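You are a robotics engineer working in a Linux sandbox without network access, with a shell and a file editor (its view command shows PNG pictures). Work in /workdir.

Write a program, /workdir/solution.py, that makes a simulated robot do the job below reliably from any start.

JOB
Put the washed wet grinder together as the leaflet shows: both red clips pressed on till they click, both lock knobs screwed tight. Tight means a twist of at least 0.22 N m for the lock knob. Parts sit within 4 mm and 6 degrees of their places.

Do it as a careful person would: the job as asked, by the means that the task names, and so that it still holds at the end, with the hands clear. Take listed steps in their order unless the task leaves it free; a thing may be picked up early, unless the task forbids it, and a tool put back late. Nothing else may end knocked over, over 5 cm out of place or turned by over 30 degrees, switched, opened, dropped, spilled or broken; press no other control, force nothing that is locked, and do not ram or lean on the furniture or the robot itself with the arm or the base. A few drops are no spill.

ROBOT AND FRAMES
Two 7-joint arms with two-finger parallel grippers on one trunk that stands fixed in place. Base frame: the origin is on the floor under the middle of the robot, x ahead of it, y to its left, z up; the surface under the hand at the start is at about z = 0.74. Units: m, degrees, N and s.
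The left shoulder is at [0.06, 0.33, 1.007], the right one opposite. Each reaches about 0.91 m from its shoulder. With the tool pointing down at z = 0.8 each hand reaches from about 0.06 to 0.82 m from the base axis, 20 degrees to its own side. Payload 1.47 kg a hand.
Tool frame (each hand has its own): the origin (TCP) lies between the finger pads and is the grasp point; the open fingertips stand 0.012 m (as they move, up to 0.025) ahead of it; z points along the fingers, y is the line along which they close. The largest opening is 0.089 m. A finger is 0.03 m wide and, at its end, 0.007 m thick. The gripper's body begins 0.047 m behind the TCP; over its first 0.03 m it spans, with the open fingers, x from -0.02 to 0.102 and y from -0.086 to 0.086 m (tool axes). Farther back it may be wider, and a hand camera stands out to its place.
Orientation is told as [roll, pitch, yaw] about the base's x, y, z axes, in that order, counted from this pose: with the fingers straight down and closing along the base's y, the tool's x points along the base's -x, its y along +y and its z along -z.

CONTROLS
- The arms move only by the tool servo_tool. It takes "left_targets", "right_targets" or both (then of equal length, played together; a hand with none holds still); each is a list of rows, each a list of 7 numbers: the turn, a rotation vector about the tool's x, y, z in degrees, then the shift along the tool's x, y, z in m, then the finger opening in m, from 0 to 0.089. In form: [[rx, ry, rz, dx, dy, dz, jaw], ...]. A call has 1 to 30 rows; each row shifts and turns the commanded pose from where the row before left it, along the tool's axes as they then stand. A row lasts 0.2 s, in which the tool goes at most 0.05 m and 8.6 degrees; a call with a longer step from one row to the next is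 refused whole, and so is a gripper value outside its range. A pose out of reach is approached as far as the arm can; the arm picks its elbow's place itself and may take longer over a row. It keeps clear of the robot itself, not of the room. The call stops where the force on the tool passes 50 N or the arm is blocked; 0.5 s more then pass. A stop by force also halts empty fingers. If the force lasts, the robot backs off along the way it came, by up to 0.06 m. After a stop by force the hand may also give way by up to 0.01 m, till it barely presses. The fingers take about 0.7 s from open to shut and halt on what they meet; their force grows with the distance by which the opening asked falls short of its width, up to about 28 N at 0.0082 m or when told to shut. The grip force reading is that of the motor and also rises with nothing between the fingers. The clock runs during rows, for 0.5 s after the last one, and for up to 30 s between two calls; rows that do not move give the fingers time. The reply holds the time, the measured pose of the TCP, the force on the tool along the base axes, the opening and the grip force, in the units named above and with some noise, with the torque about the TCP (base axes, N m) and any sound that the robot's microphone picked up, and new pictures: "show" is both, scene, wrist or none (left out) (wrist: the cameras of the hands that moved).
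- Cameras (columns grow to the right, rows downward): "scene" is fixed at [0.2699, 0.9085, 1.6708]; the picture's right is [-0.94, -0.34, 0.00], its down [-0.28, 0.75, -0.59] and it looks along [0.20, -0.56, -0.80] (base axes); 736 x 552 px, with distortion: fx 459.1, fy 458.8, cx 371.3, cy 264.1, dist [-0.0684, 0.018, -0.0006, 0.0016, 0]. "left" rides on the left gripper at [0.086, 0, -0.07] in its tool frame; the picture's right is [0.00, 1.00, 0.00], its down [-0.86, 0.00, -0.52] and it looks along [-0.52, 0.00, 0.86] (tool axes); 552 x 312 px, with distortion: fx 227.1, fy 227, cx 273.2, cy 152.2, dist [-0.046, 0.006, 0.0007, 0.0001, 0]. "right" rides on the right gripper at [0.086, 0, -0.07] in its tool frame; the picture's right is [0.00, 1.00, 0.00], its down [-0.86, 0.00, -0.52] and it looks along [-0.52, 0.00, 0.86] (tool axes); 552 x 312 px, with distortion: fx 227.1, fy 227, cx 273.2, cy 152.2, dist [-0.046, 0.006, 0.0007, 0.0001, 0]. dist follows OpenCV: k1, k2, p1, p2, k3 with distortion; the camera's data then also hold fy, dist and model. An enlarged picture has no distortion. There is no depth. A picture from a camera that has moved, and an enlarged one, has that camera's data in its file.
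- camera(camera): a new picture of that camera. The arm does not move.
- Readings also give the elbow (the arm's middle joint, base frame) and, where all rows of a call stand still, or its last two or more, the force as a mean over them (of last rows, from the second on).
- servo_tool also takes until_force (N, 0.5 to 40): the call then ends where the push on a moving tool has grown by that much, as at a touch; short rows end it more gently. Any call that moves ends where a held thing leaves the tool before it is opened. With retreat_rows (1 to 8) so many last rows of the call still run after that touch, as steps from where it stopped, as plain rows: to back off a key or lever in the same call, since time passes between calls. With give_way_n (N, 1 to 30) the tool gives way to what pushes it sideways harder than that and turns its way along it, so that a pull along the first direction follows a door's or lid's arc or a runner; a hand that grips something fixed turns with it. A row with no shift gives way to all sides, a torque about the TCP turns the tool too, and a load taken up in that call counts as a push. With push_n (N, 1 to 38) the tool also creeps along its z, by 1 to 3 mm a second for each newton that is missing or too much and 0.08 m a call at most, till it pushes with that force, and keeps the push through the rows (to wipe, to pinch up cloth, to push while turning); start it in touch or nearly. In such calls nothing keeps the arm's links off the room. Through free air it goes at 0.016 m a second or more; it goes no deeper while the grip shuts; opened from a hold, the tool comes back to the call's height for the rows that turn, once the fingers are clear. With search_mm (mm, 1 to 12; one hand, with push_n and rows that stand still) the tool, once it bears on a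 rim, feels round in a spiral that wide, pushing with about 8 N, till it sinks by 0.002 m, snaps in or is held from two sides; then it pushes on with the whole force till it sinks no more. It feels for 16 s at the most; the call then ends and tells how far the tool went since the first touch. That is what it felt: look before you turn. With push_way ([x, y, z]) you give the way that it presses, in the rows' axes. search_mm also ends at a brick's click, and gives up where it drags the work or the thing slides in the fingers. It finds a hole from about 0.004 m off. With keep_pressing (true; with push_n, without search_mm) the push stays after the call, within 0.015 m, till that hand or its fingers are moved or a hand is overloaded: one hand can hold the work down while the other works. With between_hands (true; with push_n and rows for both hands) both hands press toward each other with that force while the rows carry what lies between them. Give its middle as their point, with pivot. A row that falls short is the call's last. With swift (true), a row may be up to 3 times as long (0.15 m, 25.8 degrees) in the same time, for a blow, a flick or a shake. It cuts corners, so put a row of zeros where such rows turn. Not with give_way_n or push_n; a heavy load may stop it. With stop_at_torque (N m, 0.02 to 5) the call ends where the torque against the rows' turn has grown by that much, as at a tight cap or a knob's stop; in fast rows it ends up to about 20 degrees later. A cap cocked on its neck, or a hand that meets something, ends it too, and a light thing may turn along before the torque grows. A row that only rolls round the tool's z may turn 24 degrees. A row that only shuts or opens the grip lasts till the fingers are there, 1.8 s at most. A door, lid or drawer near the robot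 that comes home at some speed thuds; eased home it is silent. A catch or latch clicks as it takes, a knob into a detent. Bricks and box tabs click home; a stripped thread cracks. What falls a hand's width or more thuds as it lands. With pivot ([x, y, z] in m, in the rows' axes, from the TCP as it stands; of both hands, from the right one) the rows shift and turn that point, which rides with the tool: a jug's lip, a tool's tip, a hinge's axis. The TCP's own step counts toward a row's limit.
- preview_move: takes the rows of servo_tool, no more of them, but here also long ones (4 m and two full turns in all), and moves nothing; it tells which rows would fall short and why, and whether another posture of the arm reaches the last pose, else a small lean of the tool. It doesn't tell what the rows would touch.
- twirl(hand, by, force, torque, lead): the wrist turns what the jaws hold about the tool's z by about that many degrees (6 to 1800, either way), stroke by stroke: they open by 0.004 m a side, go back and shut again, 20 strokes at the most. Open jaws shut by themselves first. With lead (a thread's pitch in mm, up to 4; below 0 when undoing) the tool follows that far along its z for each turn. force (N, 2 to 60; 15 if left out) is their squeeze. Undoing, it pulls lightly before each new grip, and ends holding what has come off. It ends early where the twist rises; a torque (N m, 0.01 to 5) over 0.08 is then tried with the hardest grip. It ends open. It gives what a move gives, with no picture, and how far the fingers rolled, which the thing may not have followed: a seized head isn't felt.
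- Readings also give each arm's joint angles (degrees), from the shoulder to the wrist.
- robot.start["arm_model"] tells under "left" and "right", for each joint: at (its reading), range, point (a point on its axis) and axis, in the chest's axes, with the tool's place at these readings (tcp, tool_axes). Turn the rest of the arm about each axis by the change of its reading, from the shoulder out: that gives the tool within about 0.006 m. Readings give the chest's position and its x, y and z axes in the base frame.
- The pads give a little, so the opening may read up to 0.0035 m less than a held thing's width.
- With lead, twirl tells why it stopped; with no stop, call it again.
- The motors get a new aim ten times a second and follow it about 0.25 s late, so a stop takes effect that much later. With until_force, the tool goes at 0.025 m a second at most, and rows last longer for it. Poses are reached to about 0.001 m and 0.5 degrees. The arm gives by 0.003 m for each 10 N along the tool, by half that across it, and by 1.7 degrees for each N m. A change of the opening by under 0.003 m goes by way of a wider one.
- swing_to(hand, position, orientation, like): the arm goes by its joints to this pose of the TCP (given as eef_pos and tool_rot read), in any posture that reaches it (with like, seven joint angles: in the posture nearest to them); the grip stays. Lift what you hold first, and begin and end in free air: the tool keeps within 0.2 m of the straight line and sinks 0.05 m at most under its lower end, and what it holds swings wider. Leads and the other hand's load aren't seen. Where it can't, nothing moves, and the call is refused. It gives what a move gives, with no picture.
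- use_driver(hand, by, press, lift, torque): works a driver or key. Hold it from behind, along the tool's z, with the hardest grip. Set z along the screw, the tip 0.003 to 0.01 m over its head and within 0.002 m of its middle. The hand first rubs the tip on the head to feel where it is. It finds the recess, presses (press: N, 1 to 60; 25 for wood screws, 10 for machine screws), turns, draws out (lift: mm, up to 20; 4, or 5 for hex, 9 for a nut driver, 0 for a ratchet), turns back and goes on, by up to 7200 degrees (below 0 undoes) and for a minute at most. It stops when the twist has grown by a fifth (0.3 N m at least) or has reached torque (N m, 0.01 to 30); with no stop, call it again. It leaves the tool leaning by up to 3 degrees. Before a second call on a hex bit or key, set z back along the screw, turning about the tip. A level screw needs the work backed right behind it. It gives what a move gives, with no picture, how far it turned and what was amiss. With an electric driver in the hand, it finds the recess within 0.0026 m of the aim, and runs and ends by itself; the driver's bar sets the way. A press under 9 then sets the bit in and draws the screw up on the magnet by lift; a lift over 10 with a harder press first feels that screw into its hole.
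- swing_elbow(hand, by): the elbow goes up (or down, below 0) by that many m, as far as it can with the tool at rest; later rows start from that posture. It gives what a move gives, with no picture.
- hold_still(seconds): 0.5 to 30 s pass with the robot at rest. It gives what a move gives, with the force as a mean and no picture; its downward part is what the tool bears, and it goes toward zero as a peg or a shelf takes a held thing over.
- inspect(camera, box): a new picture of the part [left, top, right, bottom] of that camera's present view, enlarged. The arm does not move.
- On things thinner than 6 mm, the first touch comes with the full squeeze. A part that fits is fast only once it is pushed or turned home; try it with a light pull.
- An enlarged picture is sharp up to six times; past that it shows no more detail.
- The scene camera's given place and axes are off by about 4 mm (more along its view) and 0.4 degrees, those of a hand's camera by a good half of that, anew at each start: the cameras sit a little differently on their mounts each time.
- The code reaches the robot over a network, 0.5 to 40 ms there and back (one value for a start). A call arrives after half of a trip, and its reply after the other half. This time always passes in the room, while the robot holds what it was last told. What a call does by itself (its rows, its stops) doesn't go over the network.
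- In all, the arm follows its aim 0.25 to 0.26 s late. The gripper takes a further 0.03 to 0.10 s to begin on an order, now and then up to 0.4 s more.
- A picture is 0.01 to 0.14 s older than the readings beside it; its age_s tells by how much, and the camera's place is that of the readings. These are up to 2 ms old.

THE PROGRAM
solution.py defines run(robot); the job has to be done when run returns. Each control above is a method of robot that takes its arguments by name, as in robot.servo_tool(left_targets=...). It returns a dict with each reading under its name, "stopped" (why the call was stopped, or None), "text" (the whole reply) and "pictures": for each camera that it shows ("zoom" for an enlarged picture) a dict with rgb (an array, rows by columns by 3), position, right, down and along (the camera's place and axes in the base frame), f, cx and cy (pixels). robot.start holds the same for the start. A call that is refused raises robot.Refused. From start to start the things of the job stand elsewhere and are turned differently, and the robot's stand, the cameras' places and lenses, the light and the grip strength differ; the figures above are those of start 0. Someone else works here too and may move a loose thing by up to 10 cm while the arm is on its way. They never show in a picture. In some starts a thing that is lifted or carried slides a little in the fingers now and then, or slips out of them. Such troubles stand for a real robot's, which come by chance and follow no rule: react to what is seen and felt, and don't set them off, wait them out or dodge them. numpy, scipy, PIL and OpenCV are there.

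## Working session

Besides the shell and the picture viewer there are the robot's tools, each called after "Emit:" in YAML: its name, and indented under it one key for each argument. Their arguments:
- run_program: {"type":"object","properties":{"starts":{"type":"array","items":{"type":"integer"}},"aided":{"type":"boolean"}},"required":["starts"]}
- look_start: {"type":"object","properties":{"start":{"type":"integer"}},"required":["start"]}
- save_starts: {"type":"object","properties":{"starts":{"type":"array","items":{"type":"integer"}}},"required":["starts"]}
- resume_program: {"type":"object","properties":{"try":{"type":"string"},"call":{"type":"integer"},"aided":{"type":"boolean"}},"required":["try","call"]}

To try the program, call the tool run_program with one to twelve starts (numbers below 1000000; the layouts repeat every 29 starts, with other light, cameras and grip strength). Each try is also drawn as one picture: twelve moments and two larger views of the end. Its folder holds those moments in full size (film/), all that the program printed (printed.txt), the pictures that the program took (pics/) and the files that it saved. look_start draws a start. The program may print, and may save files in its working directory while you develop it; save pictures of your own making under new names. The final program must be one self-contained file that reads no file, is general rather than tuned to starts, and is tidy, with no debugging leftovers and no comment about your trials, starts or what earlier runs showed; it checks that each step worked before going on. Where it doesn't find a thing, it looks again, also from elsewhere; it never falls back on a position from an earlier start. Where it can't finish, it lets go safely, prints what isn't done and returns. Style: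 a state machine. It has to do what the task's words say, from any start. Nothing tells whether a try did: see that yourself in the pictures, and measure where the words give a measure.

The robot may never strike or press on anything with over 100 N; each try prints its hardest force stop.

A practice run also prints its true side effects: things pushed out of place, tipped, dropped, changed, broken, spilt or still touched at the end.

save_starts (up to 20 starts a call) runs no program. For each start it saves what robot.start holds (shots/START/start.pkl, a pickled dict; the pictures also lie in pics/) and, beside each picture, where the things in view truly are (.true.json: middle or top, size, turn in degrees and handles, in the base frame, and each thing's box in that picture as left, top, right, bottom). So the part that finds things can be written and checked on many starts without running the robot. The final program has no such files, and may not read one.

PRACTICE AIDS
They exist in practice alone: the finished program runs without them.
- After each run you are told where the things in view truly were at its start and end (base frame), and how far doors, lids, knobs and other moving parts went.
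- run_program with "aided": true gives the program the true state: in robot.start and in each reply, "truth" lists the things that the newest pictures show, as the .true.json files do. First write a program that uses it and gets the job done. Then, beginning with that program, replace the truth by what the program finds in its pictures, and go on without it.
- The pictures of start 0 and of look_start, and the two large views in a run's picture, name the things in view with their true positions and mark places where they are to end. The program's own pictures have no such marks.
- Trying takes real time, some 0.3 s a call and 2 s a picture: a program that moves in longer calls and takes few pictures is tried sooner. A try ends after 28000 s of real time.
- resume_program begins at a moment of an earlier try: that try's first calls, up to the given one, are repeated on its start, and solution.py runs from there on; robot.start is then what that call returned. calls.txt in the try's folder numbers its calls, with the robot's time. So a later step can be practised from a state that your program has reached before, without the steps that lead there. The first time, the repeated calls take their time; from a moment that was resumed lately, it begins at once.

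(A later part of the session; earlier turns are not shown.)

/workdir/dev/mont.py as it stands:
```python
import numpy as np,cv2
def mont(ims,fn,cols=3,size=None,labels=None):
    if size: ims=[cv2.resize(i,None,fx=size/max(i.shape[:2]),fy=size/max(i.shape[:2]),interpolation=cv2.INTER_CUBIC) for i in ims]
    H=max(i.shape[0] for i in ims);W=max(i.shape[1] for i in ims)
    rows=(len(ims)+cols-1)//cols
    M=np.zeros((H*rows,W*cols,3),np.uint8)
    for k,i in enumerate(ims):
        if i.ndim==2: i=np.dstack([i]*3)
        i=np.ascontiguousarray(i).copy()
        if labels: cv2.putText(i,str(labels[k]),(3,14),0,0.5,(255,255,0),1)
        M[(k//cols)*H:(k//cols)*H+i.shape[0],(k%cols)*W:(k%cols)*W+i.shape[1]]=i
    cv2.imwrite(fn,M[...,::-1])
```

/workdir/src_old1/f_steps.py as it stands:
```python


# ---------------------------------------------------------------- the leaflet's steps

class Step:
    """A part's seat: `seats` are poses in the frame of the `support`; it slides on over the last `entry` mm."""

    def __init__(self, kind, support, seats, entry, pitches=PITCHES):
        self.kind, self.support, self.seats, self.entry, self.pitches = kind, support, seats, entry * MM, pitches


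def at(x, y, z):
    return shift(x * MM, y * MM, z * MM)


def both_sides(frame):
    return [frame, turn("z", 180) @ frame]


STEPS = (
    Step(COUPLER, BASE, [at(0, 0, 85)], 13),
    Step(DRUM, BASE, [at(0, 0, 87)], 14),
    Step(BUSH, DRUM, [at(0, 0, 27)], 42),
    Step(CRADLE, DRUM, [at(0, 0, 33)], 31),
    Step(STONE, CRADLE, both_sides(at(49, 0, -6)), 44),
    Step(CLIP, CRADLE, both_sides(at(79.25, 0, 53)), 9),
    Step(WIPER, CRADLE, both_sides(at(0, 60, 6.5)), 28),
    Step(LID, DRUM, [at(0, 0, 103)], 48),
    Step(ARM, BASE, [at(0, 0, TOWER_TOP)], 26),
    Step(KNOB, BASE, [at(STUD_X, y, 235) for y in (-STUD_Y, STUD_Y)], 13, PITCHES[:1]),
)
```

```bash
cd /workdir; cat dev/sum.sh dev/lg.sh dev/hook.py dev/build.py dev/off.py; dev/sum.sh 030_start18 | cut -c1-220 | head -120
```

```text
#!/bin/bash
# sum.sh run : one block per part
grep -E "PLAN|SETBACK|ERROR|Error|measure_|shortfall|left at|heard|twirl|calibrate .*s " /workdir/runs/$1/log.txt | sed -e 's/ T\[[^]]*\]//' -e 's/ Q\[[^]]*\]//' -e 's/ [0-9.]*s / /' -e 's/measure_//' -e 's/ l0.0 tilt/ t/' -e 's/ l0.0//g' | cut -c1-${W:-170}
#!/bin/bash
# lg.sh run [from] [to] : compact log
sed -e 's/\(left\|right\) joints allow a turn about the tool.s z of: \[[^]]*\]//' -e 's/the force on the tool changed by as much as was asked.*/FORCE/' -e "${T:-s/ T\[[^]]*\]//}" -e "${Q:-s/ Q\[[^]]*\]//}" /workdir/runs/$1/log.txt | sed -n "${2:-1},${3:-\$}p" | cut -c1-${W:-220}


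# ======================================================= DEV HOOK
import pickle, time, base64, zlib, traceback
KINDS={k.name:k for k in (BASE,LEAFLET,COUPLER,DRUM,BUSH,CRADLE,STONE,CLIP,WIPER,LID,ARM,KNOB,PEDESTAL)}
LOG=open('log.txt','w');N=[0];VIEWS=[];TRUTH=[];STATES={}
def log(*a): print(*a,file=LOG,flush=True)
def f3(v,k=1000): return '['+' '.join(f'{x*k:.1f}' for x in v)+']'
def fp(F): return f3(F[:3,3]-[0,0,TABLE])+' h%.1f l%.1f'%(heading(F),lean(F))
def fd(F): return f3(F[:3,3])+f3(np.degrees(rotation_vector(F)),1)
def truth_frame(t):
    off={'grinder base':(0.045,0),'green wiper':(0.005,0.012),'lock arm':(0.0875,0),'leaflet':(0,0.0965)}.get(t['name'],(0,0))
    return shift(*t['centre'][:2],t['foot_top_z'][0])@turn('z',t['yaw'])@shift(-off[0],-off[1])
_call=Rig.call
def call(self,control,**a):
    N[0]+=1
    r=_call(self,control,**a)
    if r.get('truth'): TRUTH[:]=r['truth']+[t for t in TRUTH if not any(u['name']==t['name'] and np.linalg.norm(np.subtract(u['centre'],t['centre']))<(0.02 if KINDS.get(t['name'],BASE).count>1 else 9) for u in r['truth'])]
    side=a.get('hand') or ('left' if 'left_targets' in a else 'right' if 'right_targets' in a else None)
    if side:
        h=self.left if side=='left' else self.right
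        opt={k:v for k,v in a.items() if not k.endswith('targets') and k!='hand'}
        n=len(a.get(side+'_targets',[]))
        snd=[l for l in r['text'].split('\n') if not l.startswith(('left_','right_','clock','chest')) and 'joints allow a turn' not in l]
        log(f"  {N[0]} t{r.get('clock',0):.0f} {control[:5]} {side[0]} n{n} {opt or ''} p{f3(h.tool[:3,3]-[0,0,TABLE])} F{f3(h.force,1)} T{f3(h.reading('wrist_torque'),100)} w{h.width*1000:.1f} g{h.reading('gripper_force'):.0f} Q{f3(h.reading('joint angles'),1)} {' | '.join(snd)[:400]}")
    return r
Rig.call=call
_as_view=Hand.as_view
def as_view(self,pic):
    v=_as_view(self,pic)
    if N[0]:
        VIEWS.append(dict(n=N[0],side=self.side,pic={**{k:pic[k] for k in pic if k!='rgb'},'rgb':cv2.imencode('.jpg',pic['rgb'],[cv2.IMWRITE_JPEG_QUALITY,93,cv2.IMWRITE_JPEG_SAMPLING_FACTOR,cv2.IMWRITE_JPEG_SAMPLING_FACTOR_444])[1]},mount=self.mount.copy(),width=self.width,truth=list(TRUTH)))
    return v
Hand.as_view=as_view
def snapshot(job,state):
    b=job.bench;mv=job.move;ix=lambda t:b.things.index(t) if t in b.things else None;sx=lambda s:None if s is None else SEATS.index(s)
    return dict(n=N[0],state=state.__name__,things=[(t.kind.name,dict(frame=t.frame,score=t.score,in_hand=t.in_hand,upset=t.upset,seat=sx(t.seat)),ix(t.support)) for t in b.things],places=b.places,
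        hands=[dict(mount=h.mount.copy(),command=h.command,bias=h.bias,jaw=h.jaw,calibrated=h.calibrated,load=ix(h.load)) for h in job.rig.hands],
        seat=sx(job.seat),upright=job.eyes.all_upright,
        job={k:v for k,v in job.__dict__.items() if k not in('rig','bench','eyes','planner','move','seat','views')},sounds=list(job.rig.sounds),failed=[(h.side,f) for h,f in job.planner.failed],
        move=mv and dict(cost=mv.cost,hand=mv.hand.side,thing=ix(mv.thing),kind=mv.thing.kind.name,frame=mv.thing.frame,grip=mv.grip.__dict__,opening=mv.opening,target=mv.target,origin=mv.origin),
        reply={k:v for k,v in job.rig.reply.items() if k not in('pictures','truth','arm_model')})
def restore(job,S):
    b=job.bench;b.things=[]
    for name,d,_ in S['things']:
        t=Thing(KINDS[name],None);t.__dict__.update(d);b.things.append(t)
        if t.seat is not None: t.seat=SEATS[t.seat]
    for t,(_,_,i) in zip(b.things,S['things']): t.support=None if i is None else b.things[i]
    b.places=S['places'];H={'left':job.rig.left,'right':job.rig.right}
    for h,d in zip(job.rig.hands,S['hands']):
        h.mount[:]=d['mount'];h.bias=d['bias'];h.command=d['command'];h.jaw=d['jaw'];h.calibrated=d['calibrated'];h.load=None if d['load'] is None else b.things[d['load']]
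    job.rig.sounds=S['sounds'];job.planner.failed=[(H[s],f) for s,f in S['failed']]
    m=S['move']
    if 'upright' in S:
        job.__dict__.update(S['job']);job.seat=None if S['seat'] is None else SEATS[S['seat']];job.eyes.all_upright=S['upright']
    else:
        for t in b.things:
            if t.support: t.seat=min((s for s in SEATS if s.kind is t.kind),key=lambda s:distance(t.support.frame@s.frame,t.frame))
        if m: m={**m,'grip':dict(frame=m['grip'],width=m['handle']['width'],depth=KINDS[m['kind']].high[2]-m['handle']['lowest'],cost=0)}
    if m:
        job.move=Move(m['cost'],H[m['hand']],Thing(KINDS[m['kind']],m['frame']) if m['thing'] is None else b.things[m['thing']],Grip(**m['grip']),m['opening'],m['target']);job.move.origin=m['origin']
    job.rig.reply={**job.rig.reply,**S['reply']};N[0]=S['n']
    return getattr(job,S['state'])
def wrap_log(cls,name,after):
    if not hasattr(cls,name): return
    f=getattr(cls,name)
    def g(self,*a,**k):
        t0=time.process_time();r=f(self,*a,**k)
        try: log(f' {name} {time.process_time()-t0:.1f}s',after(self,r,*a))
        except Exception as e: log(' logfail',name,e)
        return r
    setattr(cls,name,g)
def vs_truth(thing):
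    T=[t for t in TRUTH if t['name']==thing.kind.name]
    if not T: return ''
    t=min(T,key=lambda t:np.linalg.norm(t['centre']-thing.middle))
    return f"true {fp(truth_frame(t))} tilt{t['tilt']}"
RATE=[];LASTIN={}
_quality=Match.quality
def quality(self,*a):
    q=_quality(self,*a);RATE.append(q);return q
Match.quality=quality
def R2(n=12):
    r=np.round(RATE[-n:],2);RATE.clear();return r
def things_log(b):
    return ''.join(f"\n    {t.kind.name} {t.score:.2f} {fp(t.frame)} {vs_truth(t)}" for t in b.things if t.kind is not PEDESTAL and not t.support)+f" missing {[k.name for k in b.missing()]}"
wrap_log(Eyes,'calibrate',lambda e,r,h:f"{h.calibrated} {R2()} mount {fd(h.mount)} base {fp(e.bench.one(BASE).frame)} {vs_truth(e.bench.one(BASE))}")
wrap_log(Eyes,'refit',lambda e,r:things_log(e.bench))
wrap_log(Eyes,'scan',lambda e,r,h,v:(R2(),[k.name for k in e.bench.missing()])[1])
wrap_log(Eyes,'place_leaflet',lambda e,r,v:(R2(),[f'{fp(t.frame)} {vs_truth(t)}' for t in e.bench.all(LEAFLET)])[1])
wrap_log(Eyes,'tell_rest',lambda e,r,t,v:(R2(),f'{t.kind.name} views {len(v)} {t.score:.2f} {fp(t.frame)} z{f3(t.frame[:3,2],1)} up{f3(t.frame[2,:3],1)} {vs_truth(t)}')[1])
wrap_log(Eyes,'sight_closely',lambda e,r,h,k,f,s,*a:(R2(),r and f"{k.name} {r.score:.2f} q{r.quality:.2f} m{r.misfit:.1f} s{r.share:.2f} {fp(r.frame)} {vs_truth(Thing(k,r.frame))}")[1])
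def _grip(e,r,h,t,g):
    LASTIN[0]=t.in_hand;return f"{fp(t.frame)} {vs_truth(t)}"
wrap_log(Eyes,'measure_grip',_grip)
def _slide(e,r,h):
    t=h.load;old=h.tool@LASTIN.get(0,t.in_hand);new=h.tool@t.in_hand;LASTIN[0]=t.in_hand
    return f"{R2(7)} slide {fd(inverse(old)@new)} at {fp(new)} {vs_truth(Thing(t.kind,new))}"
wrap_log(Eyes,'measure_slide',_slide)
_perches=perches
def perches(views,kind,starts,screens):
    r=_perches(views,kind,starts,screens);log('  perches',[f'{fp(f)} e{evidence(kind,f,views,screens):.0f} a{agreement(kind,f,views,screens):.2f}' for f in starts[1:]+sorted(r,key=lambda f:-evidence(kind,f,views,screens))[:3]]);return r
wrap_log(Eyes,'measure_support',lambda e,r,h,s,v:f"{R2(4)} {fp(r)} {vs_truth(s)}")
wrap_log(Eyes,'measure_fitted',lambda e,r,h,t:f"{R2(1)} {r is not None and fp(r)} {vs_truth(t)}")
wrap_log(Eyes,'find_again',lambda e,r,t,g,v:f'{R2(6)} {t.kind.name} {fp(t.frame)} views {len(v)}')
def aided_survey(job):
    b=job.bench
    b.things+=[Thing(KINDS[n],np.array(F)) for n,F in LAYOUTS[min(LAYOUTS,key=lambda k:layout_gap(job,k))]]
    return job.calibrate
def layout_gap(job,k):
    return sum(min([np.linalg.norm(np.array(F)[:2,3]-truth_frame(t)[:2,3]) for n,F in LAYOUTS[k] if n==t['name']]+[1]) for t in job.rig.robot.start['truth'] if t['name'] in KINDS)
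def run(robot):
    if RESUME:
        start,S=pickle.loads(zlib.decompress(base64.b64decode(RESUME)))
        class Proxy:
            def __getattr__(s,k): return start if k=='start' else getattr(robot,k)
        job=Job(Proxy());state=restore(job,S)
    else:
        start={**robot.start,'pictures':{s:{**robot.start['pictures'][s],'rgb':np.zeros(robot.start['pictures'][s]['rgb'].shape,np.uint8)} for s in('left','right','scene')}}
        job=Job(robot);state=job.survey
    STATES['start']=start;t00=time.time()
    def logged(state):
        def inner():
            try: return state()
            except Setback as e: log('!! SETBACK',e);raise
            except Exception: log('!! ERROR',traceback.format_exc());raise
        inner.__name__=state.__name__;return inner
    try:
        while state:
            name=state.__name__;STATES.setdefault('list',[]).append(snapshot(job,state))
            if STOP and STOP(job,name): break
            t0=time.process_time();log(f'== {name} #{len(STATES["list"])-1} n{N[0]} real {time.time()-t00:.0f} cpu {t0:.0f}')
            state=aided_survey(job) if name=='survey' and LAYOUTS else job.attempt(logged(state))
            mv=job.move
            if name=='choose' and mv: log(f" PLAN {time.process_time()-t0:.0f}s {mv.thing.kind.name} {mv.hand.side} cost {mv.cost:.1f} pitch {180-lean(mv.origin@mv.grip.frame):.0f} {'RELAY' if job.seat is None else ''} from {fp(mv.thing.frame)} to {fp(mv.target)}")
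            if name in('insert','ease','click','screw') and mv and mv.hand.load: log(f" shortfall {job.shortfall*1000:.1f}")
            if name=='release': log(f" left at {fp(mv.thing.frame)} off {fd(inverse(mv.target)@mv.thing.frame)}")
            if name=='search': log(things_log(job.bench))
    except Exception:
        log(traceback.format_exc());print(traceback.format_exc()[-600:])
    print('open seats',len(job.open_seats),'calls',N[0],'real',round(time.time()-t00),'cpu',round(time.process_time()))
    pickle.dump((STATES,VIEWS),open('z.pkl','wb'))
"""build.py [--aided] [--resume RUN IDX] [--stop EXPR] [--extra FILE]"""
import sys,glob,pickle,base64,zlib,os
a=sys.argv[1:]
src=''.join(open(f).read() for f in sorted(glob.glob('/workdir/src/[a-y]_*.py')))
if '--final' in a:
    open('/workdir/solution.py','w').write(src+open('/workdir/src/z_main.py').read());sys.exit()
lay={}
if '--aided' in a:
    if not os.path.exists('/workdir/dev/layouts.pkl'):
        exec(open('/workdir/dev/off.py').read())
        pickle.dump({n:[(t.kind.name,t.frame.round(4).tolist()) for t in load(n)[1]] for n in range(15)},open('/workdir/dev/layouts.pkl','wb'))
    lay=pickle.load(open('/workdir/dev/layouts.pkl','rb'))
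res=''
if '--resume' in a:
    run,idx=a[a.index('--resume')+1:][:2]
    ST,V=pickle.load(open(glob.glob(f'/workdir/runs/{run}/z.pkl')[0],'rb'));S=ST['list'][int(idx)]
    res=base64.b64encode(zlib.compress(pickle.dumps((ST['start'],S)))).decode();print('resume at call',S['n'],S['state'])
stop='lambda job,name:'+a[a.index('--stop')+1] if '--stop' in a else 'None'
extra=open(a[a.index('--extra')+1]).read() if '--extra' in a else ''
open('/workdir/solution.py','w').write(src+open('/workdir/dev/hook.py').read()+f'\nLAYOUTS={lay!r}\nRESUME={res!r}\nSTOP={stop}\n'+extra)
import sys,glob,pickle,time; sys.path.insert(0,'/workdir/dev')
for f in sorted(glob.glob('/workdir/src/[a-y]_*.py')): exec(compile(open(f).read(),f,'exec'))
from mont import mont
np.set_printoptions(suppress=True,linewidth=200)
class Fake:
    def __init__(s,n): s.start=pickle.load(open(f'/workdir/shots/{n}/start.pkl','rb'))
KINDS={k.name:k for k in (BASE,LEAFLET,COUPLER,DRUM,BUSH,CRADLE,STONE,CLIP,WIPER,LID,ARM,KNOB)}
def truth_frame(t):
    off={'grinder base':(0.047,0),'green wiper':(0.005,0.012),'lock arm':(0.0875,0),'leaflet':(0,0.0965)}.get(t['name'],(0,0))
    return shift(*t['centre'][:2],TABLE)@turn('z',t['yaw'])@shift(-off[0],-off[1])
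def load(n):
    d=glob.glob(f'/workdir/runs/01[123]_start{n}/z.pkl')[0]
    S,T,log=pickle.load(open(d,'rb'))
    mounts={'left':np.eye(4),'right':np.eye(4)};V=[]
    for tag,side,pic,tool,w in S:
        v=View(pic,mounts[side]);v.tool=tool;v.screens=[(finger_shape(w,1.2),tool)];v.tag=tag;v.side=side;V.append(v)
    things=[Thing(KINDS[t['name']],truth_frame(t)) for t in T]
    if n==9: things=[t for t in things if not(t.kind is CRADLE and t.frame[0,3]>0.28)]
    return V,things,log
def draw(v,items,scale=1,screens=(),gamma=0.8):
    im=cv2.resize(v.rgb,None,fx=scale,fy=scale,interpolation=cv2.INTER_CUBIC)
    im=np.clip((im/255.)**gamma*255,0,255).astype(np.uint8)
    for shape,frame in items:
        m=Match(v,shape,frame,screens)
        for p in m.pixels: cv2.circle(im,tuple(np.round(((p+0.5)*scale-0.5)*16).astype(int).tolist()),10,(0,255,0),-1,cv2.LINE_AA,4)
    return im
def load_cal(n):
    V,things,log=load(n);M=pickle.load(open('/workdir/dev/mounts.pkl','rb'))[n]
    for v in V:
        if v.side=='left': v.mount[:]=M[0]
        elif n not in (9,10,12): v.mount[:]=M[1]
    return [v for v in V if v.tag=='survey'],things
def run_data(run):
    ST,V=pickle.load(open(glob.glob(f'/workdir/runs/{run}/z.pkl')[0],'rb'));out={}
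    for d in V:
        pic=dict(d['pic']);pic['rgb']=cv2.imdecode(pic['rgb'],1);v=View(pic,d['mount']);v.tool=v.stated@inverse(CAMERA);v.screens=[(finger_shape(d['width'],1.2),v.tool)];v.truth=d['truth'];v.side=d['side'];v.grip=d['width'];out[d['n']]=v
    return ST,out
def things_of(S):
    out=[]
    for name,d,*_ in S['things']:
        t=Thing({**KINDS,'arm pedestal':PEDESTAL}[name],None);t.__dict__.update(d);out.append(t)
    for t,e in zip(out,S['things']):
        if len(e)>2 and e[2] is not None: t.support=out[e[2]]
    return out
def save(ims,name='a',cols=2):
    h=max(i.shape[0] for i in ims);w=max(i.shape[1] for i in ims)
    ims=[cv2.copyMakeBorder(i,0,h-i.shape[0],0,w-i.shape[1],0) for i in ims]
    while len(ims)%cols: ims.append(np.zeros_like(ims[0]))
    cv2.imwrite(f'/workdir/pics/{name}.png',np.vstack([np.hstack(ims[i:i+cols]) for i in range(0,len(ims),cols)])[...,::-1])
def job_at(run,idx):
    import io,os
    ST,V=pickle.load(open(glob.glob(f'/workdir/runs/{run}/z.pkl')[0],'rb'))
    class R: start=ST['start']
    job=Job(R());src=open('/workdir/dev/hook.py').read();a=src.index('def restore');b=src.index('def wrap_log')
    g=dict(globals());g['KINDS']={**KINDS,'arm pedestal':PEDESTAL};g['N']=[0];exec(src[a:b],g);g['restore'](job,ST['list'][idx]);return job
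 calibrate True [0.53 0.83 0.75 0.86 0.51 0.83 0.49 0.8  0.77 0.82 0.47 0.84] mount [0.1 1.2 -0.7][0.3 -0.1 -0.0] base [449.6 179.4 0.6] h-90.0 
 calibrate True [0.55 0.85 0.78 0.83 0.57 0.86 0.57 0.82 0.79 0.72 0.53 0.83] mount [-0.3 -1.3 0.6][-0.1 0.1 -0.3] base [449.6 179.4 0.6] h-90.0 
 PLAN black coupler right cost 3.2 pitch 0  from [278.0 229.4 0.0] h96.0 to [449.6 179.4 85.6] h90.0
 grip [278.7 229.8 0.1] h95.7 
!! SETBACK stopped in row 4 (right hand): the held thing left the tool; the commanded pose is now the measured one
 PLAN black coupler left cost 4.1 pitch 0  from [279.1 229.1 0.0] h-175.8 to [449.6 179.4 85.6] h-90.0
 grip [278.8 229.8 0.1] h-176.2 l0.1 
  190 t235 servo l n18  p[341.4 206.4 171.5] F[1.5 -0.3 0.8] w0.0 g21 heard: thud | stopped in row 10 (left hand): the held thing left the tool; the commanded pose is now
!! SETBACK stopped in row 10 (left hand): the held thing left the tool; the commanded pose is now the measured one
 PLAN black coupler left cost 5.6 pitch 24  from [285.7 193.7 0.0] h8.3 to [449.6 179.4 85.6] h-0.0
 grip [286.1 192.6 0.1] h8.4 
 slide [0.78 0.79 0.79] slide [-0.0 -0.0 0.0][0.0 -0.0 -0.0] at [448.4 180.2 164.0] h0.2 l0.4 
 slide [0.72 0.72 0.72] slide [-0.0 -0.0 0.0][0.0 0.0 -0.0] at [450.2 178.4 121.6] h-0.3 l0.4 
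 support [0.88 0.93 0.89 0.93] [449.4 179.4 0.6] h-90.1 
 shortfall 11.1
 slide [0.64 0.64 0.64] slide [-0.0 -0.0 0.0][0.0 -0.0 0.0] at [449.6 178.8 96.7] h0.1 l0.4 
 slide [0.67 0.68 0.68] slide [-0.0 -0.0 0.0][0.0 0.0 0.0] at [449.6 178.9 84.7] h0.1 l0.8 
 shortfall -0.9
 left at [449.6 178.9 84.7] h0.1 l0.8 off [0.2 -0.5 -0.8][0.5 -0.4 0.2]
 fitted [0.75] [449.7 178.7 85.0] h0.4 l0.7 
 PLAN grinder drum left cost 1.6 pitch 0  from [331.0 443.9 -0.0] h-15.4 to [449.6 179.4 87.6] h45.0
 grip [329.4 444.4 0.1] h-15.2 l0.1 
 slide [0.64 0.64 0.64] slide [-0.0 0.0 0.0][-0.0 0.0 0.0] at [477.0 206.4 238.2] h44.8 l57.9 
 slide [0.62 0.62 0.62] slide [-0.0 0.0 0.0][0.0 -0.0 0.0] at [476.5 205.1 193.3] h44.8 l57.9 
 support [0.71 0.5 ] [450.2 179.8 0.4] h-90.0 
 shortfall -0.7
 left at [449.5 179.8 87.3] h45.0 l0.5 off [-0.4 0.4 -0.1][-0.1 0.3 -0.0]
 fitted [0.68] [449.7 179.6 86.9] h45.2 l0.3 
 PLAN white bush left cost 9.3 pitch 24  from [385.7 -76.1 -0.0] h3.1 to [449.6 179.4 114.6] h60.0
 grip [384.6 -75.4 0.0] h3.7 
 slide [0.41 0.79 0.79] slide [0.9 -1.8 1.2][-4.0 -2.2 0.1] at [453.0 178.4 225.4] h60.2 l4.5 
 slide [0.67 0.67 0.67] slide [0.0 -0.0 0.0][0.0 0.0 -0.0] at [449.5 179.3 178.6] h60.0 l0.4 
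 support [0.74 0.49 0.64 0.56] [449.7 179.6 86.9] h-90.0 l0.2 
 shortfall 0.8
 left at [448.4 179.1 114.6] h60.0 l0.6 off [-1.1 0.8 0.7][-0.2 -0.1 0.0]
 fitted [0.69] [449.0 179.0 113.9] h60.3 l0.6 
 PLAN roller cradle left cost 0.8 pitch 12  from [319.7 -204.7 -0.0] h87.4 to [449.6 179.6 119.9] h90.0 l0.2
 grip [316.6 -204.1 0.2] h87.2 l0.1 
 slide [0.67 0.68 0.68] slide [0.0 -0.0 0.0][-0.0 0.0 0.0] at [449.1 179.6 218.2] h89.9 l0.5 
 slide [0.66 0.67 0.67] slide [0.0 -0.0 0.0][-0.0 0.0 0.0] at [449.4 179.0 174.3] h89.8 l0.5 
 support [0.73 0.73] [449.7 179.4 87.3] h-90.0 l0.2 
 shortfall -0.7
 left at [449.4 178.8 119.6] h90.2 l0.4 off [-0.6 0.2 -0.7][-0.1 -0.0 0.3]
 fitted [0.69] [449.5 178.6 120.6] h90.2 l0.4 
 PLAN roller stone left cost 2.6 pitch 0  from [652.1 59.5 0.0] h26.2 to [449.8 130.4 114.2] h90.2 l0.2
 grip [651.2 60.2 -0.1] h25.8 l0.1 
 slide [0.54 0.54 0.54] slide [0.0 -0.0 0.0][0.0 -0.0 -0.0] at [449.9 128.5 224.6] h89.9 l0.4 
 slide [ 0.33  0.26  0.03  0.06  0.17  0.03 -0.02] slide [0.0 -0.0 0.0][-0.0 0.0 -0.0] at [451.5 131.8 179.7] h90.4 l0.4 
 support [0.75 0.77 0.77 0.82] [449.4 179.1 120.3] h90.3 l0.1 
 shortfall -0.3
 left at [450.8 131.3 114.0] h90.4 l0.5 off [1.2 -1.1 -0.3][-0.1 -0.3 0.1]
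 fitted [0.61] [451.0 131.2 113.4] h90.5 l0.5 
 PLAN roller stone right cost 6.0 pitch 0  from [465.9 -416.7 0.0] h16.3 to [449.2 228.1 114.4] h-89.7 l0.1
 grip [464.3 -415.6 0.1] h16.3 
!! SETBACK there is no way to carry the roller stone
 left at [466.1 -414.7 -0.1] h16.3 l0.3 off [2.0 0.4 -0.2][0.1 -0.2 0.1]
 PLAN roller stone right cost 6.9 pitch 12 RELAY from [466.7 -414.5 0.1] h16.6 to [389.1 -141.7 0.0] h90.0
 grip [467.3 -413.5 0.4] h17.3 l0.1 
 left at [387.8 -141.2 0.3] h89.9 l0.3 off [0.5 1.3 0.3][-0.2 -0.1 -0.1]
 PLAN roller stone left cost 2.4 pitch 0  from [388.3 -141.5 0.0] h89.3 to [449.2 228.1 114.4] h90.3 l0.1
 grip [386.9 -142.1 -0.1] h89.4 l0.1 
 slide [0.6  0.62 0.62] slide [-0.0 0.0 0.0][-0.0 0.0 -0.0] at [447.6 226.7 223.8] h90.1 l0.3 
 slide [0.6  0.62 0.62] slide [-0.0 0.0 0.0][0.0 0.0 -0.0] at [450.8 229.6 181.8] h90.6 l0.4 
 support [0.7  0.77 0.7  0.81] [449.8 179.1 120.4] h91.2 l0.1 
 shortfall -0.5
 left at [447.2 228.4 113.9] h91.1 l0.4 off [0.4 1.6 -0.5][-0.0 -0.0 -0.1]
 fitted [0.62] [447.0 228.9 113.3] h91.2 l0.5 
 PLAN red clip left cost 2.0 pitch 0  from [219.0 -48.2 -0.0] h86.4 to [448.1 258.2 173.5] h91.2 l0.1
 grip [220.0 -47.1 0.0] h86.3 
 slide [0.8  0.88 0.88] slide [-0.6 0.0 0.4][0.0 2.0 -0.1] at [448.8 258.6 249.9] h90.9 l1.7 
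 slide [0.89 0.89 0.89] slide [-0.0 0.0 0.0][-0.0 -0.0 0.0] at [448.9 258.9 206.4] h90.9 l0.5 
 support [0.67 0.77 0.73 0.77] [449.1 179.1 120.6] h92.0 l0.2 
  549 t700 servo l n14 {'until_force': 6} p[446.4 254.8 201.0] F[0.2 2.0 2.2] w26.8 g28 heard: snap | stopped in row 11 (left hand): the force on the tool changed by as m
 shortfall -0.9
 shortfall -0.9
 left at [446.3 258.5 172.5] h92.2 l0.4 off [0.0 -0.1 -0.9][0.1 0.0 0.1]
 fitted [0.89] [446.1 258.6 171.8] h91.8 l2.9 
 PLAN red clip left cost 2.5 pitch 0  from [280.7 127.4 -0.0] h8.6 to [451.8 100.1 173.9] h-88.0 l0.2
 grip [281.2 126.9 0.0] h7.6 
 slide [0.86 0.88 0.88] slide [-0.0 -0.0 0.0][-0.0 -0.0 0.0] at [452.3 100.7 249.6] h-88.2 l0.4 
 slide [0.88 0.89 0.89] slide [-0.0 -0.0 0.0][0.0 -0.0 -0.0] at [451.1 99.7 205.4] h-87.7 l0.4 
 support [0.66 0.71 0.7  0.74] [449.1 179.1 120.8] h92.0 l0.2 
  585 t744 servo l n13 {'until_force': 6} p[451.8 103.5 201.1] F[0.1 -0.7 2.7] w26.8 g28 heard: snap | stopped in row 12 (left hand): the force on the tool changed by as 
 shortfall -2.7
 shortfall -2.7
 left at [451.9 99.4 171.3] h-88.2 l0.4 off [0.6 0.1 -2.7][-0.1 -0.0 -0.2]
 fitted [0.87] [452.1 100.7 173.3] h-87.5 l0.6 
 PLAN green wiper left cost 1.7 pitch 0  from [486.4 697.9 -0.0] h-15.6 to [509.1 181.1 128.3] h-88.0 l0.2
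 grip [485.9 697.6 -0.0] h-15.2 
 slide [0.69 0.69 0.69] slide [0.0 -0.0 0.0][-0.0 -0.0 0.0] at [506.7 179.9 221.7] h-88.0 l0.4 
 slide [0.62 0.62 0.62] slide [0.0 -0.0 0.0][-0.0 -0.0 -0.0] at [507.7 180.5 176.5] h-88.0 l0.4 
 support [0.71 0.76 0.67 0.77] [449.1 179.8 120.3] h92.1 l0.1 
 shortfall -2.7
 left at [509.5 181.0 125.0] h-88.0 l0.4 off [1.0 0.4 -2.7][-0.1 -0.1 -0.1]
 fitted [0.73] [511.4 181.4 128.3] h-88.0 l2.9 
 PLAN green wiper left cost 1.8 pitch 0  from [308.6 596.7 0.0] h175.9 to [389.1 177.6 127.7] h92.1 l0.1
 grip [308.9 596.5 -0.0] h176.9 
 slide [0.69 0.71 0.71] slide [-0.0 -0.0 0.0][-0.0 -0.0 0.0] at [386.3 176.4 221.6] h92.1 l0.3 
 slide [0.52 0.69 0.69] slide [0.1 2.2 1.8][3.8 -0.0 -0.4] at [389.8 177.8 177.3] h91.6 l3.7 
 support [0.62 0.74 0.7  0.62] [448.9 179.7 120.6] h92.1 l0.1 
 shortfall 23.5
 slide [0.24 0.1  0.04] slide [-0.0 -0.0 0.0][-0.0 0.0 -0.0] at [388.7 177.1 151.6] h92.3 l0.5 
 slide [0.22 0.46 0.46 0.44 0.44] slide [0.0 5.4 -10.0][9.7 -0.0 0.0] at [383.5 176.7 140.7] h92.3 l9.6 
 slide [0.] slide [-0.0 0.0 0.0][0.0 -0.0 -0.0] at [383.2 178.7 114.9] h92.1 l7.4 
 shortfall -13.6
 left at [383.2 178.7 114.9] h92.1 l7.4 off [1.5 5.7 -13.2][7.4 -0.0 -0.1]
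 fitted [0.47] [385.6 178.9 116.5] h92.7 l7.4 
!! SETBACK the green wiper doesn't sit right
 fitted [0.24] False 
!! SETBACK the green wiper wasn't found
!! SETBACK the green wiper wasn't found
!! SETBACK the green wiper wasn't found
!! SETBACK the green wiper wasn't found
!! SETBACK the green wiper wasn't found
!! SETBACK the green wiper wasn't found
```

```bash
cd /workdir; cat src/g_eyes.py src/f_steps.py
```

```text
# ---------------------------------------------------------------- finding and measuring

BEHIND = np.array([0.85, 0.22, TABLE])
CUBE = np.array(list(itertools.product((-1, 1), repeat=3)))
SUPPORT_SPREAD = {BASE: spread(0.6, 0.6, 0.2, 0.03, 0.03, 0.15), DRUM: spread(1.5, 1.5, 0.3, 0.1, 0.1, 0),
                  CRADLE: spread(1, 1, 0.3, 0.25, 0.25, 8)}
SLIDES = ((0, 0), (5, 0), (-5, 0), (10, 0), (2, 10), (2, -10), (15, 0), (10, 10), (10, -10), (20, 0), (25, 0))


def nearest_alike(kind, frame, like):
    """Of the poses in which the part looks as at `frame`, the one turned most nearly as `like`."""
    twist = heading(inverse(frame) @ like)
    return frame @ turn("z", twist - wrap(twist, kind.period) if kind.period else twist)


def squared(kind, frame):
    """A stone is rolled upright about its axle, and a part within a few degrees of a way to rest is laid exactly so."""
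    axes = frame[:3, :3] @ rotation([-math.atan2(frame[2, 1], frame[2, 2]) * (kind is STONE), 0, 0])
    ups = [axes @ (rest @ turn("z", angle))[2, :3] for rest in kind.rests for angle in range(0, 360, kind.period or 2)]
    up = max(ups, key=lambda way: way[2])
    if up[2] > math.cos(math.radians(4)):
        axes = rotation(cross(up, UP)) @ axes
    return pose(apply(frame, kind.middle), axes) @ shift(*-kind.middle)


def pad_frame(tool):
    """The middle of the pads, with y across them and z upward along them."""
    across = tool[:3, 1]
    upward = unit(UP - across * across[2])
    return pose(apply(tool, [0, 0, 0.01]), np.c_[cross(across, upward), across, upward])


def overlap(thing, other):
    """Whether two things would take up the same room."""
    def core(one):
        return apply(one.frame, one.kind.middle + 0.7 * (one.kind.bulk.point - one.kind.middle))
    return min(thing.gap(core(other), 0.01), other.gap(core(thing), 0.01)) < 0


class Eyes:
    """Finds things and measures them with the cameras.

    `dropped` is a part as it left the fingers, till it is taken again; `mirages` were wrongly taken for it."""

    def __init__(self, bench):
        self.bench, self.rig = bench, bench.rig
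        self.overviews, self.mirages = [], []
        self.all_upright, self.dropped = True, None

    def zoom(self, hand, points, margin):
        return hand.close_up((np.asarray(points)[:, None] + margin * CUBE).reshape(-1, 3))

    def zoom_on(self, hand, kind, frame, margin):
        view = self.zoom(hand, apply(frame, kind.box), margin)
        if view is None:
            raise Setback(f"the {kind.name} is out of view")
        return view

    def look_from(self, hand, point, range_, spin, slant=0):
        """Aim the camera at the point, as near the slant as the arm allows; tells whether the hand got there."""
        goals = [hand.aim(point, range_, spin, outward) for outward in (0, 15, 31, 45)]
        for goal in sorted(goals, key=lambda goal: abs(180 - lean(goal @ CAMERA) - slant)):
            if self.bench.gap(apply(goal, self.bench.body(hand))) > 0.025 and self.bench.travel(hand, goal):
                hand.wait()
                return True
        return False

    def look_out(self, point, range_, spins):
        """Bring a camera over the point; gives its hand, or None."""
        for hand in self.rig.hands[::1 if point[1] > -0.05 else -1]:
            self.bench.make_way(hand)
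            if any(self.look_from(hand, point, range_, spin) for spin in spins):
                hand.set_jaw(max(hand.jaw, WIDE * (self.bench.gap(apply(hand.tool, hand_points(89)[1])) > 0.02)))
                return hand
        return None

    # finding

    def find_leaflet(self):
        """The leaflet stands behind the machine. It is the tallest thing, so it is placed before the arms reach out."""
        hand = self.rig.left
        self.bench.make_way(hand)
        for spin in (30, 60, 330, 300):
            if self.look_from(hand, BEHIND + 0.12 * UP, 0.6, spin, 55) and self.place_leaflet(hand.picture()):
                return

    def place_leaflet(self, view):
        """Fit the leaflet to this overview and the earlier ones together; tells whether it shows clearly in this one."""
        self.overviews.append(view)
        known = self.bench.all(LEAFLET)
        frames = [fit(LEAFLET.look, guess.frame, self.overviews, spread(8, 8, 0, 0, 0, 2), 0.012)
                  for guess in known + sightings(view, LEAFLET, BEHIND, 0.3, [])]
        if not frames:
            return False
        frame = max(frames, key=lambda frame: evidence(LEAFLET, frame, self.overviews, [], 4 * MM))
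        self.bench.things = [thing for thing in self.bench.things if thing not in known] + [Thing(LEAFLET, frame)]
        return Match(view, LEAFLET.look, frame).quality(4 * MM) > CLEAR

    def rests(self, kind):
        return UPRIGHT if self.all_upright else kind.rests

    def scan(self, hand, view):
        """Take in what the hand's camera shows; each likely thing is tried in an enlarged picture."""
        along = view.frame[:3, 2]
        centre = view.eye + along * (TABLE - view.eye[2]) / along[2]
        for kind in LARGE + SMALL:
            if sum(thing.score > SURE for thing in self.bench.all(kind)) == kind.count:
                continue
            screens = self.bench.screens(*[thing for thing in self.bench.things if thing.score <= SURE and (
                thing.kind in SMALL or thing.kind is kind)])
            guesses = sightings(view, kind, centre, 0.42, screens, self.rests(kind))
            if self.dropped and self.dropped.kind is kind:
                guesses = sorted(guesses + self.sight_on_shelves(view, kind, screens), key=self.trust, reverse=True)
            for guess in guesses[:kind.count + 1]:
                if self.trust(guess) > 0.25:
                    self.confirm(hand, guess, screens)

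    def sight_on_shelves(self, view, kind, screens):
        return [guess for shelf, top in self.bench.shelves() if kind in SMALL and view.inside(view.project(top))
                for guess in sightings(view, kind, top, shelf.kind.radius, screens, kind.rests)
                if self.bench.ground(Thing(kind, guess.frame))[2] == top[2]]

    def trust(self, sighting):
        """Its score; that of a dropped part counts for less far from where it fell, and for nothing at a mirage."""
        if not self.dropped or self.dropped.kind is not sighting.kind:
            return sighting.score
        middle = apply(sighting.frame, sighting.kind.middle)
        if any(np.linalg.norm(middle - mirage.middle) < 0.03 for mirage in self.mirages):
            return 0.0
        return sighting.score - float(np.clip(np.linalg.norm((middle - self.dropped.middle)[:2]) - 0.3, 0, 0.2))

    def confirm(self, hand, guess, screens):
        kind, thing = guess.kind, Thing(guess.kind, guess.frame)
        if any(other.score > SURE for other in self.rivals(thing)):
            return
        best = self.sight_closely(hand, kind, guess.frame, screens, self.rests(kind))
        if best and self.trust(best) > SEEN:
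            thing = Thing(kind, best.frame, self.trust(best))
            thing.sighting, thing.upset, rivals = best, len(self.rests(kind)) > 1, self.rivals(thing)
            if all(rival.score < thing.score for rival in rivals):
                self.bench.things = [other for other in self.bench.things if other not in rivals] + [thing]

    def rivals(self, thing):
        """The known things that can't be right if this one is."""
        neighbours = SMALL if thing.foot[2] > TABLE + 5 * MM else SMALL + LARGE + (PEDESTAL,)
        rivals = [other for other in self.bench.things if other.kind in neighbours and overlap(thing, other)]
        twins = sorted((other for other in self.bench.all(thing.kind) if other not in rivals), key=lambda twin: -twin.score)
        return rivals + twins[thing.kind.count - 1:]

    def sight_closely(self, hand, kind, frame, screens, rests):
        """The pose of a thing expected at `frame`, from an enlarged picture; another must show clearly better."""
        view = self.zoom(hand, apply(frame, kind.box), 0.012)
        if view is None:
            return None
        first = Sighting(view, kind, frame, 3 * MM, screens)
        others = [Sighting(view, kind, reversed_about(frame, [0, 0, 0]), 3 * MM, screens)] if kind is WIPER else []
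        if first.score < 0.55 and kind is not BASE:
            others += sight_near(view, kind, Thing(kind, frame).foot, 0.02 if kind is WIPER else 0.012, screens, rests)
        return best_first([first] + [other for other in others if other.score > first.score + 0.04])[0]

    def relocate(self, hand, thing):
        """Measure a loose thing anew; tells whether it is still about where it was."""
        if thing.middle[2] > TABLE + 0.085:
            frame = self.measure_fitted(hand, thing)
            thing.frame = thing.frame if frame is None else frame
            return frame is not None
        rest = raised(thing.frame, -thing.foot[2])
        best = self.sight_closely(hand, thing.kind, thing.frame, self.bench.screens(thing), [rest])
        if best is None or best.score <= SEEN:
            return False
        thing.frame, thing.score, thing.sighting = nearest_alike(thing.kind, best.frame, thing.frame), best.score, best
        return True

    def view_round(self, thing):
        """Enlarged pictures of a thing, taken at a slant from several sides."""
        views, place = [], thing.middle
        hand = self.look_out(place, 0.3, (180, 90, 270))
        for spin in range(30, 360, 60) if hand else ():
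            if any(self.look_from(hand, place, range_, spin, 31) for range_ in (0.2, 0.28)):
                views.append(self.zoom(hand, [place], thing.kind.radius + 0.012))
        return [view for view in views if view]

    def tell_rest(self, thing, views):
        """Find how a thing lies, taking it as upright and flat in doubt; tells whether the views show it at all."""
        def merit(frame):
            return evidence(kind, frame, views, screens) * (1 + 0.03 * (lean(frame) < FALLEN))

        kind, screens, place = thing.kind, self.bench.screens(thing), self.bench.ground(thing)
        frames = [sighting.frame for view, rest in itertools.product(views[::1 + len(views) // 5], kind.rests)
                  for sighting in sight_near(view, kind, place, 0.016, screens, [rest])[:1]]
        frames = [fit(kind.look, frame, views, spread(3, 3, 0, 0, 0, 8), 3 * MM, screens, pose(apply(frame, kind.middle)))
                  for frame in [thing.frame] + frames + [reversed_about(frame, kind.middle) for frame in frames]]
        crowded = self.bench.gap(apply(thing.frame, kind.bulk.point), [thing]) < 0.02
        expected, thing.frame = thing.frame, max(frames, key=merit)
        if crowded:
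            propped = max(perches(views, kind, [expected, thing.frame], screens), key=merit)
            if merit(propped) > 1.15 * max(0.0, merit(thing.frame)):
                thing.frame = squared(kind, propped)
                thing.frame = raised(thing.frame, max(0.0, self.bench.ground(thing)[2] - thing.foot[2]))
        score = agreement(kind, thing.frame, views, screens)
        thing.score = max(thing.score, score)
        return score > SEEN

    def recheck(self, hand, view):
        """Forget the loose things in plain view that are no longer where they were."""
        for thing in self.bench.loose():
            plain = Match(view, thing.kind.look, thing.frame, self.bench.screens(thing)).share > 0.9
            if plain and not self.relocate(hand, thing):
                self.bench.things.remove(thing)

    def view_machine(self):
        """Pictures of the whole machine from above."""
        hands = (self.look_out(self.bench.one(BASE).middle, 0.36, [spin]) for spin in (180, 90, 270))
        return [hand.picture() for hand in hands if hand]

    def find_machine(self, views):
        """Find anew where the base stands and how the cradle is turned; what is fitted on them goes along."""
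        base = self.bench.one(BASE)
        self.find_again(base, [guess.frame for view in views
                               for guess in sightings(view, BASE, np.r_[base.middle[:2], TABLE], 0.16, [])], views)
        for cradle in self.bench.all(CRADLE):
            if cradle.support:
                self.find_again(cradle, [cradle.frame @ turn("z", angle) for angle in range(-90, 90, 4)], views)

    def find_again(self, thing, guesses, views):
        """Move a thing to the best of the guesses, if the views bear that out clearly better than its known pose."""
        kind, screens = thing.kind, [(drum.kind.bulk, drum.frame) for drum in self.bench.all(DRUM) if thing.support]
        guess = max([thing.frame] + guesses, key=lambda frame: evidence(kind, frame, views, screens, 3 * MM))
        frame = fit(kind.look, guess, views, spread(*(0.5, 0.5) if thing.support else (8, 8), 0, 0, 0, 4), 4 * MM, screens)
        if agreement(kind, frame, views, screens) > max(0.2, agreement(kind, thing.frame, views, screens) + 0.12):
            self.bench.correct(thing, frame)

    # measuring

    def calibrate(self, hand):
        """Measure the base from several sides, and with it how the camera sits on the hand."""
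        base = self.bench.one(BASE)
        known = self.rig.other(hand).calibrated
        drive, studs = apply(base.frame, [[0, 0, 0.09], [STUD_X * MM, 0, 0.235]])
        ring = apply(base.frame, np.c_[circle(108), np.full(48, 84)] * MM)
        pair = apply(base.frame, [[STUD_X * MM, y * MM, 0.235] for y in (-STUD_Y, STUD_Y)])
        self.bench.make_way(hand)
        views = []
        for point, range_, spin in ((drive, 0.22, 270), (studs, 0.18, 270), (studs, 0.18, 180), (drive, 0.28, 180),
                                    (drive, 0.22, 90), (studs, 0.18, 90), (studs, 0.2, 30), (drive, 0.27, 30)):
            if self.look_from(hand, point, range_, spin):
                views += ([self.zoom(hand, [drive], 0.012), self.zoom(hand, ring, 0)] if point is drive
                          else [self.zoom(hand, pair, 0.022)])
        views = [view for view in views if view]
        if len(views) < (3 if known else 6):
            return
        screens = self.bench.screens(base)
        unsure = spread(0.6, 0.6, 0.2, 0.03, 0.03, 0.15) if known else spread(6, 6, 0.5, 0.01, 0.01, 2)
        frame = fit_coarsely(BASE.look, base.frame, views, unsure)
        for reach in (3 * MM, 1.5 * MM):
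            frame = fit(BASE.look, frame, views, unsure, reach, screens, mount_unsure=spread(3, 3, 3, 0.4, 0.4, 0.4))
        hand.calibrated = agreement(BASE, frame, views, screens) > SURE
        if not hand.calibrated:
            hand.mount[:] = np.eye(4)
        elif not known:
            base.frame, base.score = frame, 1.0

    def refit(self):
        """Place the things anew along their lines of sight, now that the cameras are known better."""
        for thing in self.bench.loose():
            if thing.sighting:
                eye, middle = thing.sighting.view.eye, thing.middle
                ray = apply(thing.sighting.view.frame, thing.sighting.line) - eye
                thing.frame = shift(*(eye + ray * (middle[2] - eye[2]) / ray[2] - middle)) @ thing.frame

    def measure_grip(self, hand, thing, grip):
        """Where the thing is in the shut hand while it still stands; all but the drum are pushed to the pads' middle."""
        hand.wait()
        view = self.zoom_on(hand, thing.kind, thing.frame, 0.006)
        pads, start, unsure = pad_frame(view.tool), thing.frame, spread(3, 3, 0.1, 0.1, 0.1, 5)
        if thing.kind is not DRUM:
            aside = apply(inverse(view.tool) @ start, grip.frame[:3, 3])[1]
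            start, unsure = shift(*-aside * pads[:3, 1]) @ start, spread(3, 0.2, 0.1, 0.1, 0.1, 5)
        thing.frame = fit(thing.kind.look, start, [view], unsure, 2.5 * MM, self.bench.screens(thing), pads)
        thing.in_hand = inverse(view.tool) @ thing.frame

    def measure_slide(self, hand):
        """Allow for any slide of the held thing, which goes down along the pads and round their middle."""
        thing, shape = hand.load, hand.load.kind.look
        hand.wait()
        view = self.zoom_on(hand, thing.kind, hand.tool @ thing.in_hand, 0.012)
        held, screens, pads = view.tool @ thing.in_hand, self.bench.screens(thing), pad_frame(view.tool)
        rated = [(Match(view, shape, held, screens).quality() + 0.03, held)]
        for drop, tilt in SLIDES:
            start = pads @ shift(z=-drop * MM) @ turn("y", tilt) @ inverse(pads) @ held
            frame = fit(shape, start, [view], spread(0.7, 0.3, 4, 0.5, 5, 2), 3 * MM, screens, pads)
            match, (x, _, z) = Match(view, shape, frame, screens), apply(inverse(view.tool) @ frame, thing.kind.bulk.point).T
            pinched = ((np.abs(x) < 0.015) & (z < tip_reach(hand.width) - MM)).any()
            climb = apply(frame @ inverse(held), pads[:3, 3])[2] - pads[2, 3]
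            if pinched and len(match.index) > 15 and match.quality() > SEEN:
                rated.append((match.quality() - 0.02 * bool(drop) - 0.04 * max(0.0, climb / MM - 1.5), frame))
            if max(quality for quality, _ in rated) > 0.55:
                break
        thing.frame = max(rated, key=lambda item: item[0])[1]
        thing.in_hand = inverse(view.tool) @ thing.frame

    def view_support(self, hand, support, seat):
        """Pictures of what the held part is to sit on: of all of it, and of the seat."""
        hand.wait()
        views = [self.zoom(hand, apply(support.frame, support.kind.box), 0), self.zoom(hand, [seat[:3, 3]], 0.035)]
        views = [view for view in views if view]
        for view in views:
            view.screens.append((hand.load.kind.bulk, view.tool @ hand.load.in_hand))
        return views

    def measure_support(self, hand, support, views):
        """The support's pose as this hand's camera sees it."""
        screens, start = self.bench.screens(support, hand.load), support.frame
        if support.support:
            start = raised(start, (support.support.frame @ support.seat.frame)[2, 3] - start[2, 3])
        frame = fit(support.kind.look, start, views, SUPPORT_SPREAD[support.kind], 3 * MM, screens)
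        if agreement(support.kind, frame, views, screens) < 0.2:
            return support.frame
        if support.support:
            self.bench.correct(support, frame)
        return frame

    def measure_fitted(self, hand, thing):
        """The pose of a part that has just been let go, or None if it doesn't show there."""
        hand.wait()
        kind, screens = thing.kind, self.bench.screens(thing)
        view = self.zoom_on(hand, kind, thing.frame, 0.024 if kind is WIPER else 0.008)
        starts = [thing.frame] + ([reversed_about(thing.frame, [0, 0, 0])] if kind is WIPER else [])
        frames = [fit(kind.look, start, [view], spread(1.5, 1.5, 1.5, 1.5, 1.5, 5), 2.5 * MM, screens,
                      pose(apply(start, kind.middle))) for start in starts]
        frame = max(frames, key=lambda frame: evidence(kind, frame, [view], screens))
        return frame if agreement(kind, frame, [view], screens) > SEEN else None


# ---------------------------------------------------------------- the leaflet's steps

class Seat:
    """The place of one part, as a pose in the frame of its `support`.

    The part slides on over the last `entry` mm, of which the last `thread` mm are screwed."""

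    def __init__(self, kind, support, frame, entry, thread=0):
        self.kind, self.support, self.frame, self.entry, self.thread = kind, support, frame, entry * MM, thread * MM


def on_both_sides(kind, frame, entry):
    return [Seat(kind, CRADLE, turn("z", angle) @ frame, entry) for angle in (0, 180)]


SEATS = (
    Seat(COUPLER, BASE, at(0, 0, 85), 13),
    Seat(DRUM, BASE, at(0, 0, 87), 8),
    Seat(BUSH, DRUM, at(0, 0, 27), 42),
    Seat(CRADLE, DRUM, at(0, 0, 33), 31),
    *on_both_sides(STONE, at(49, 0, -6), 44),
    *on_both_sides(CLIP, at(79.25, 0, 53), 9),
    *on_both_sides(WIPER, at(0, 60, 7.4), 27),
    Seat(LID, DRUM, at(0, 0, 103), 48),
    Seat(ARM, BASE, at(0, 0, TOWER_TOP), 26),
    Seat(KNOB, BASE, at(STUD_X, -STUD_Y, 235), 13, 8),
    Seat(KNOB, BASE, at(STUD_X, STUD_Y, 235), 13, 8),
)
```

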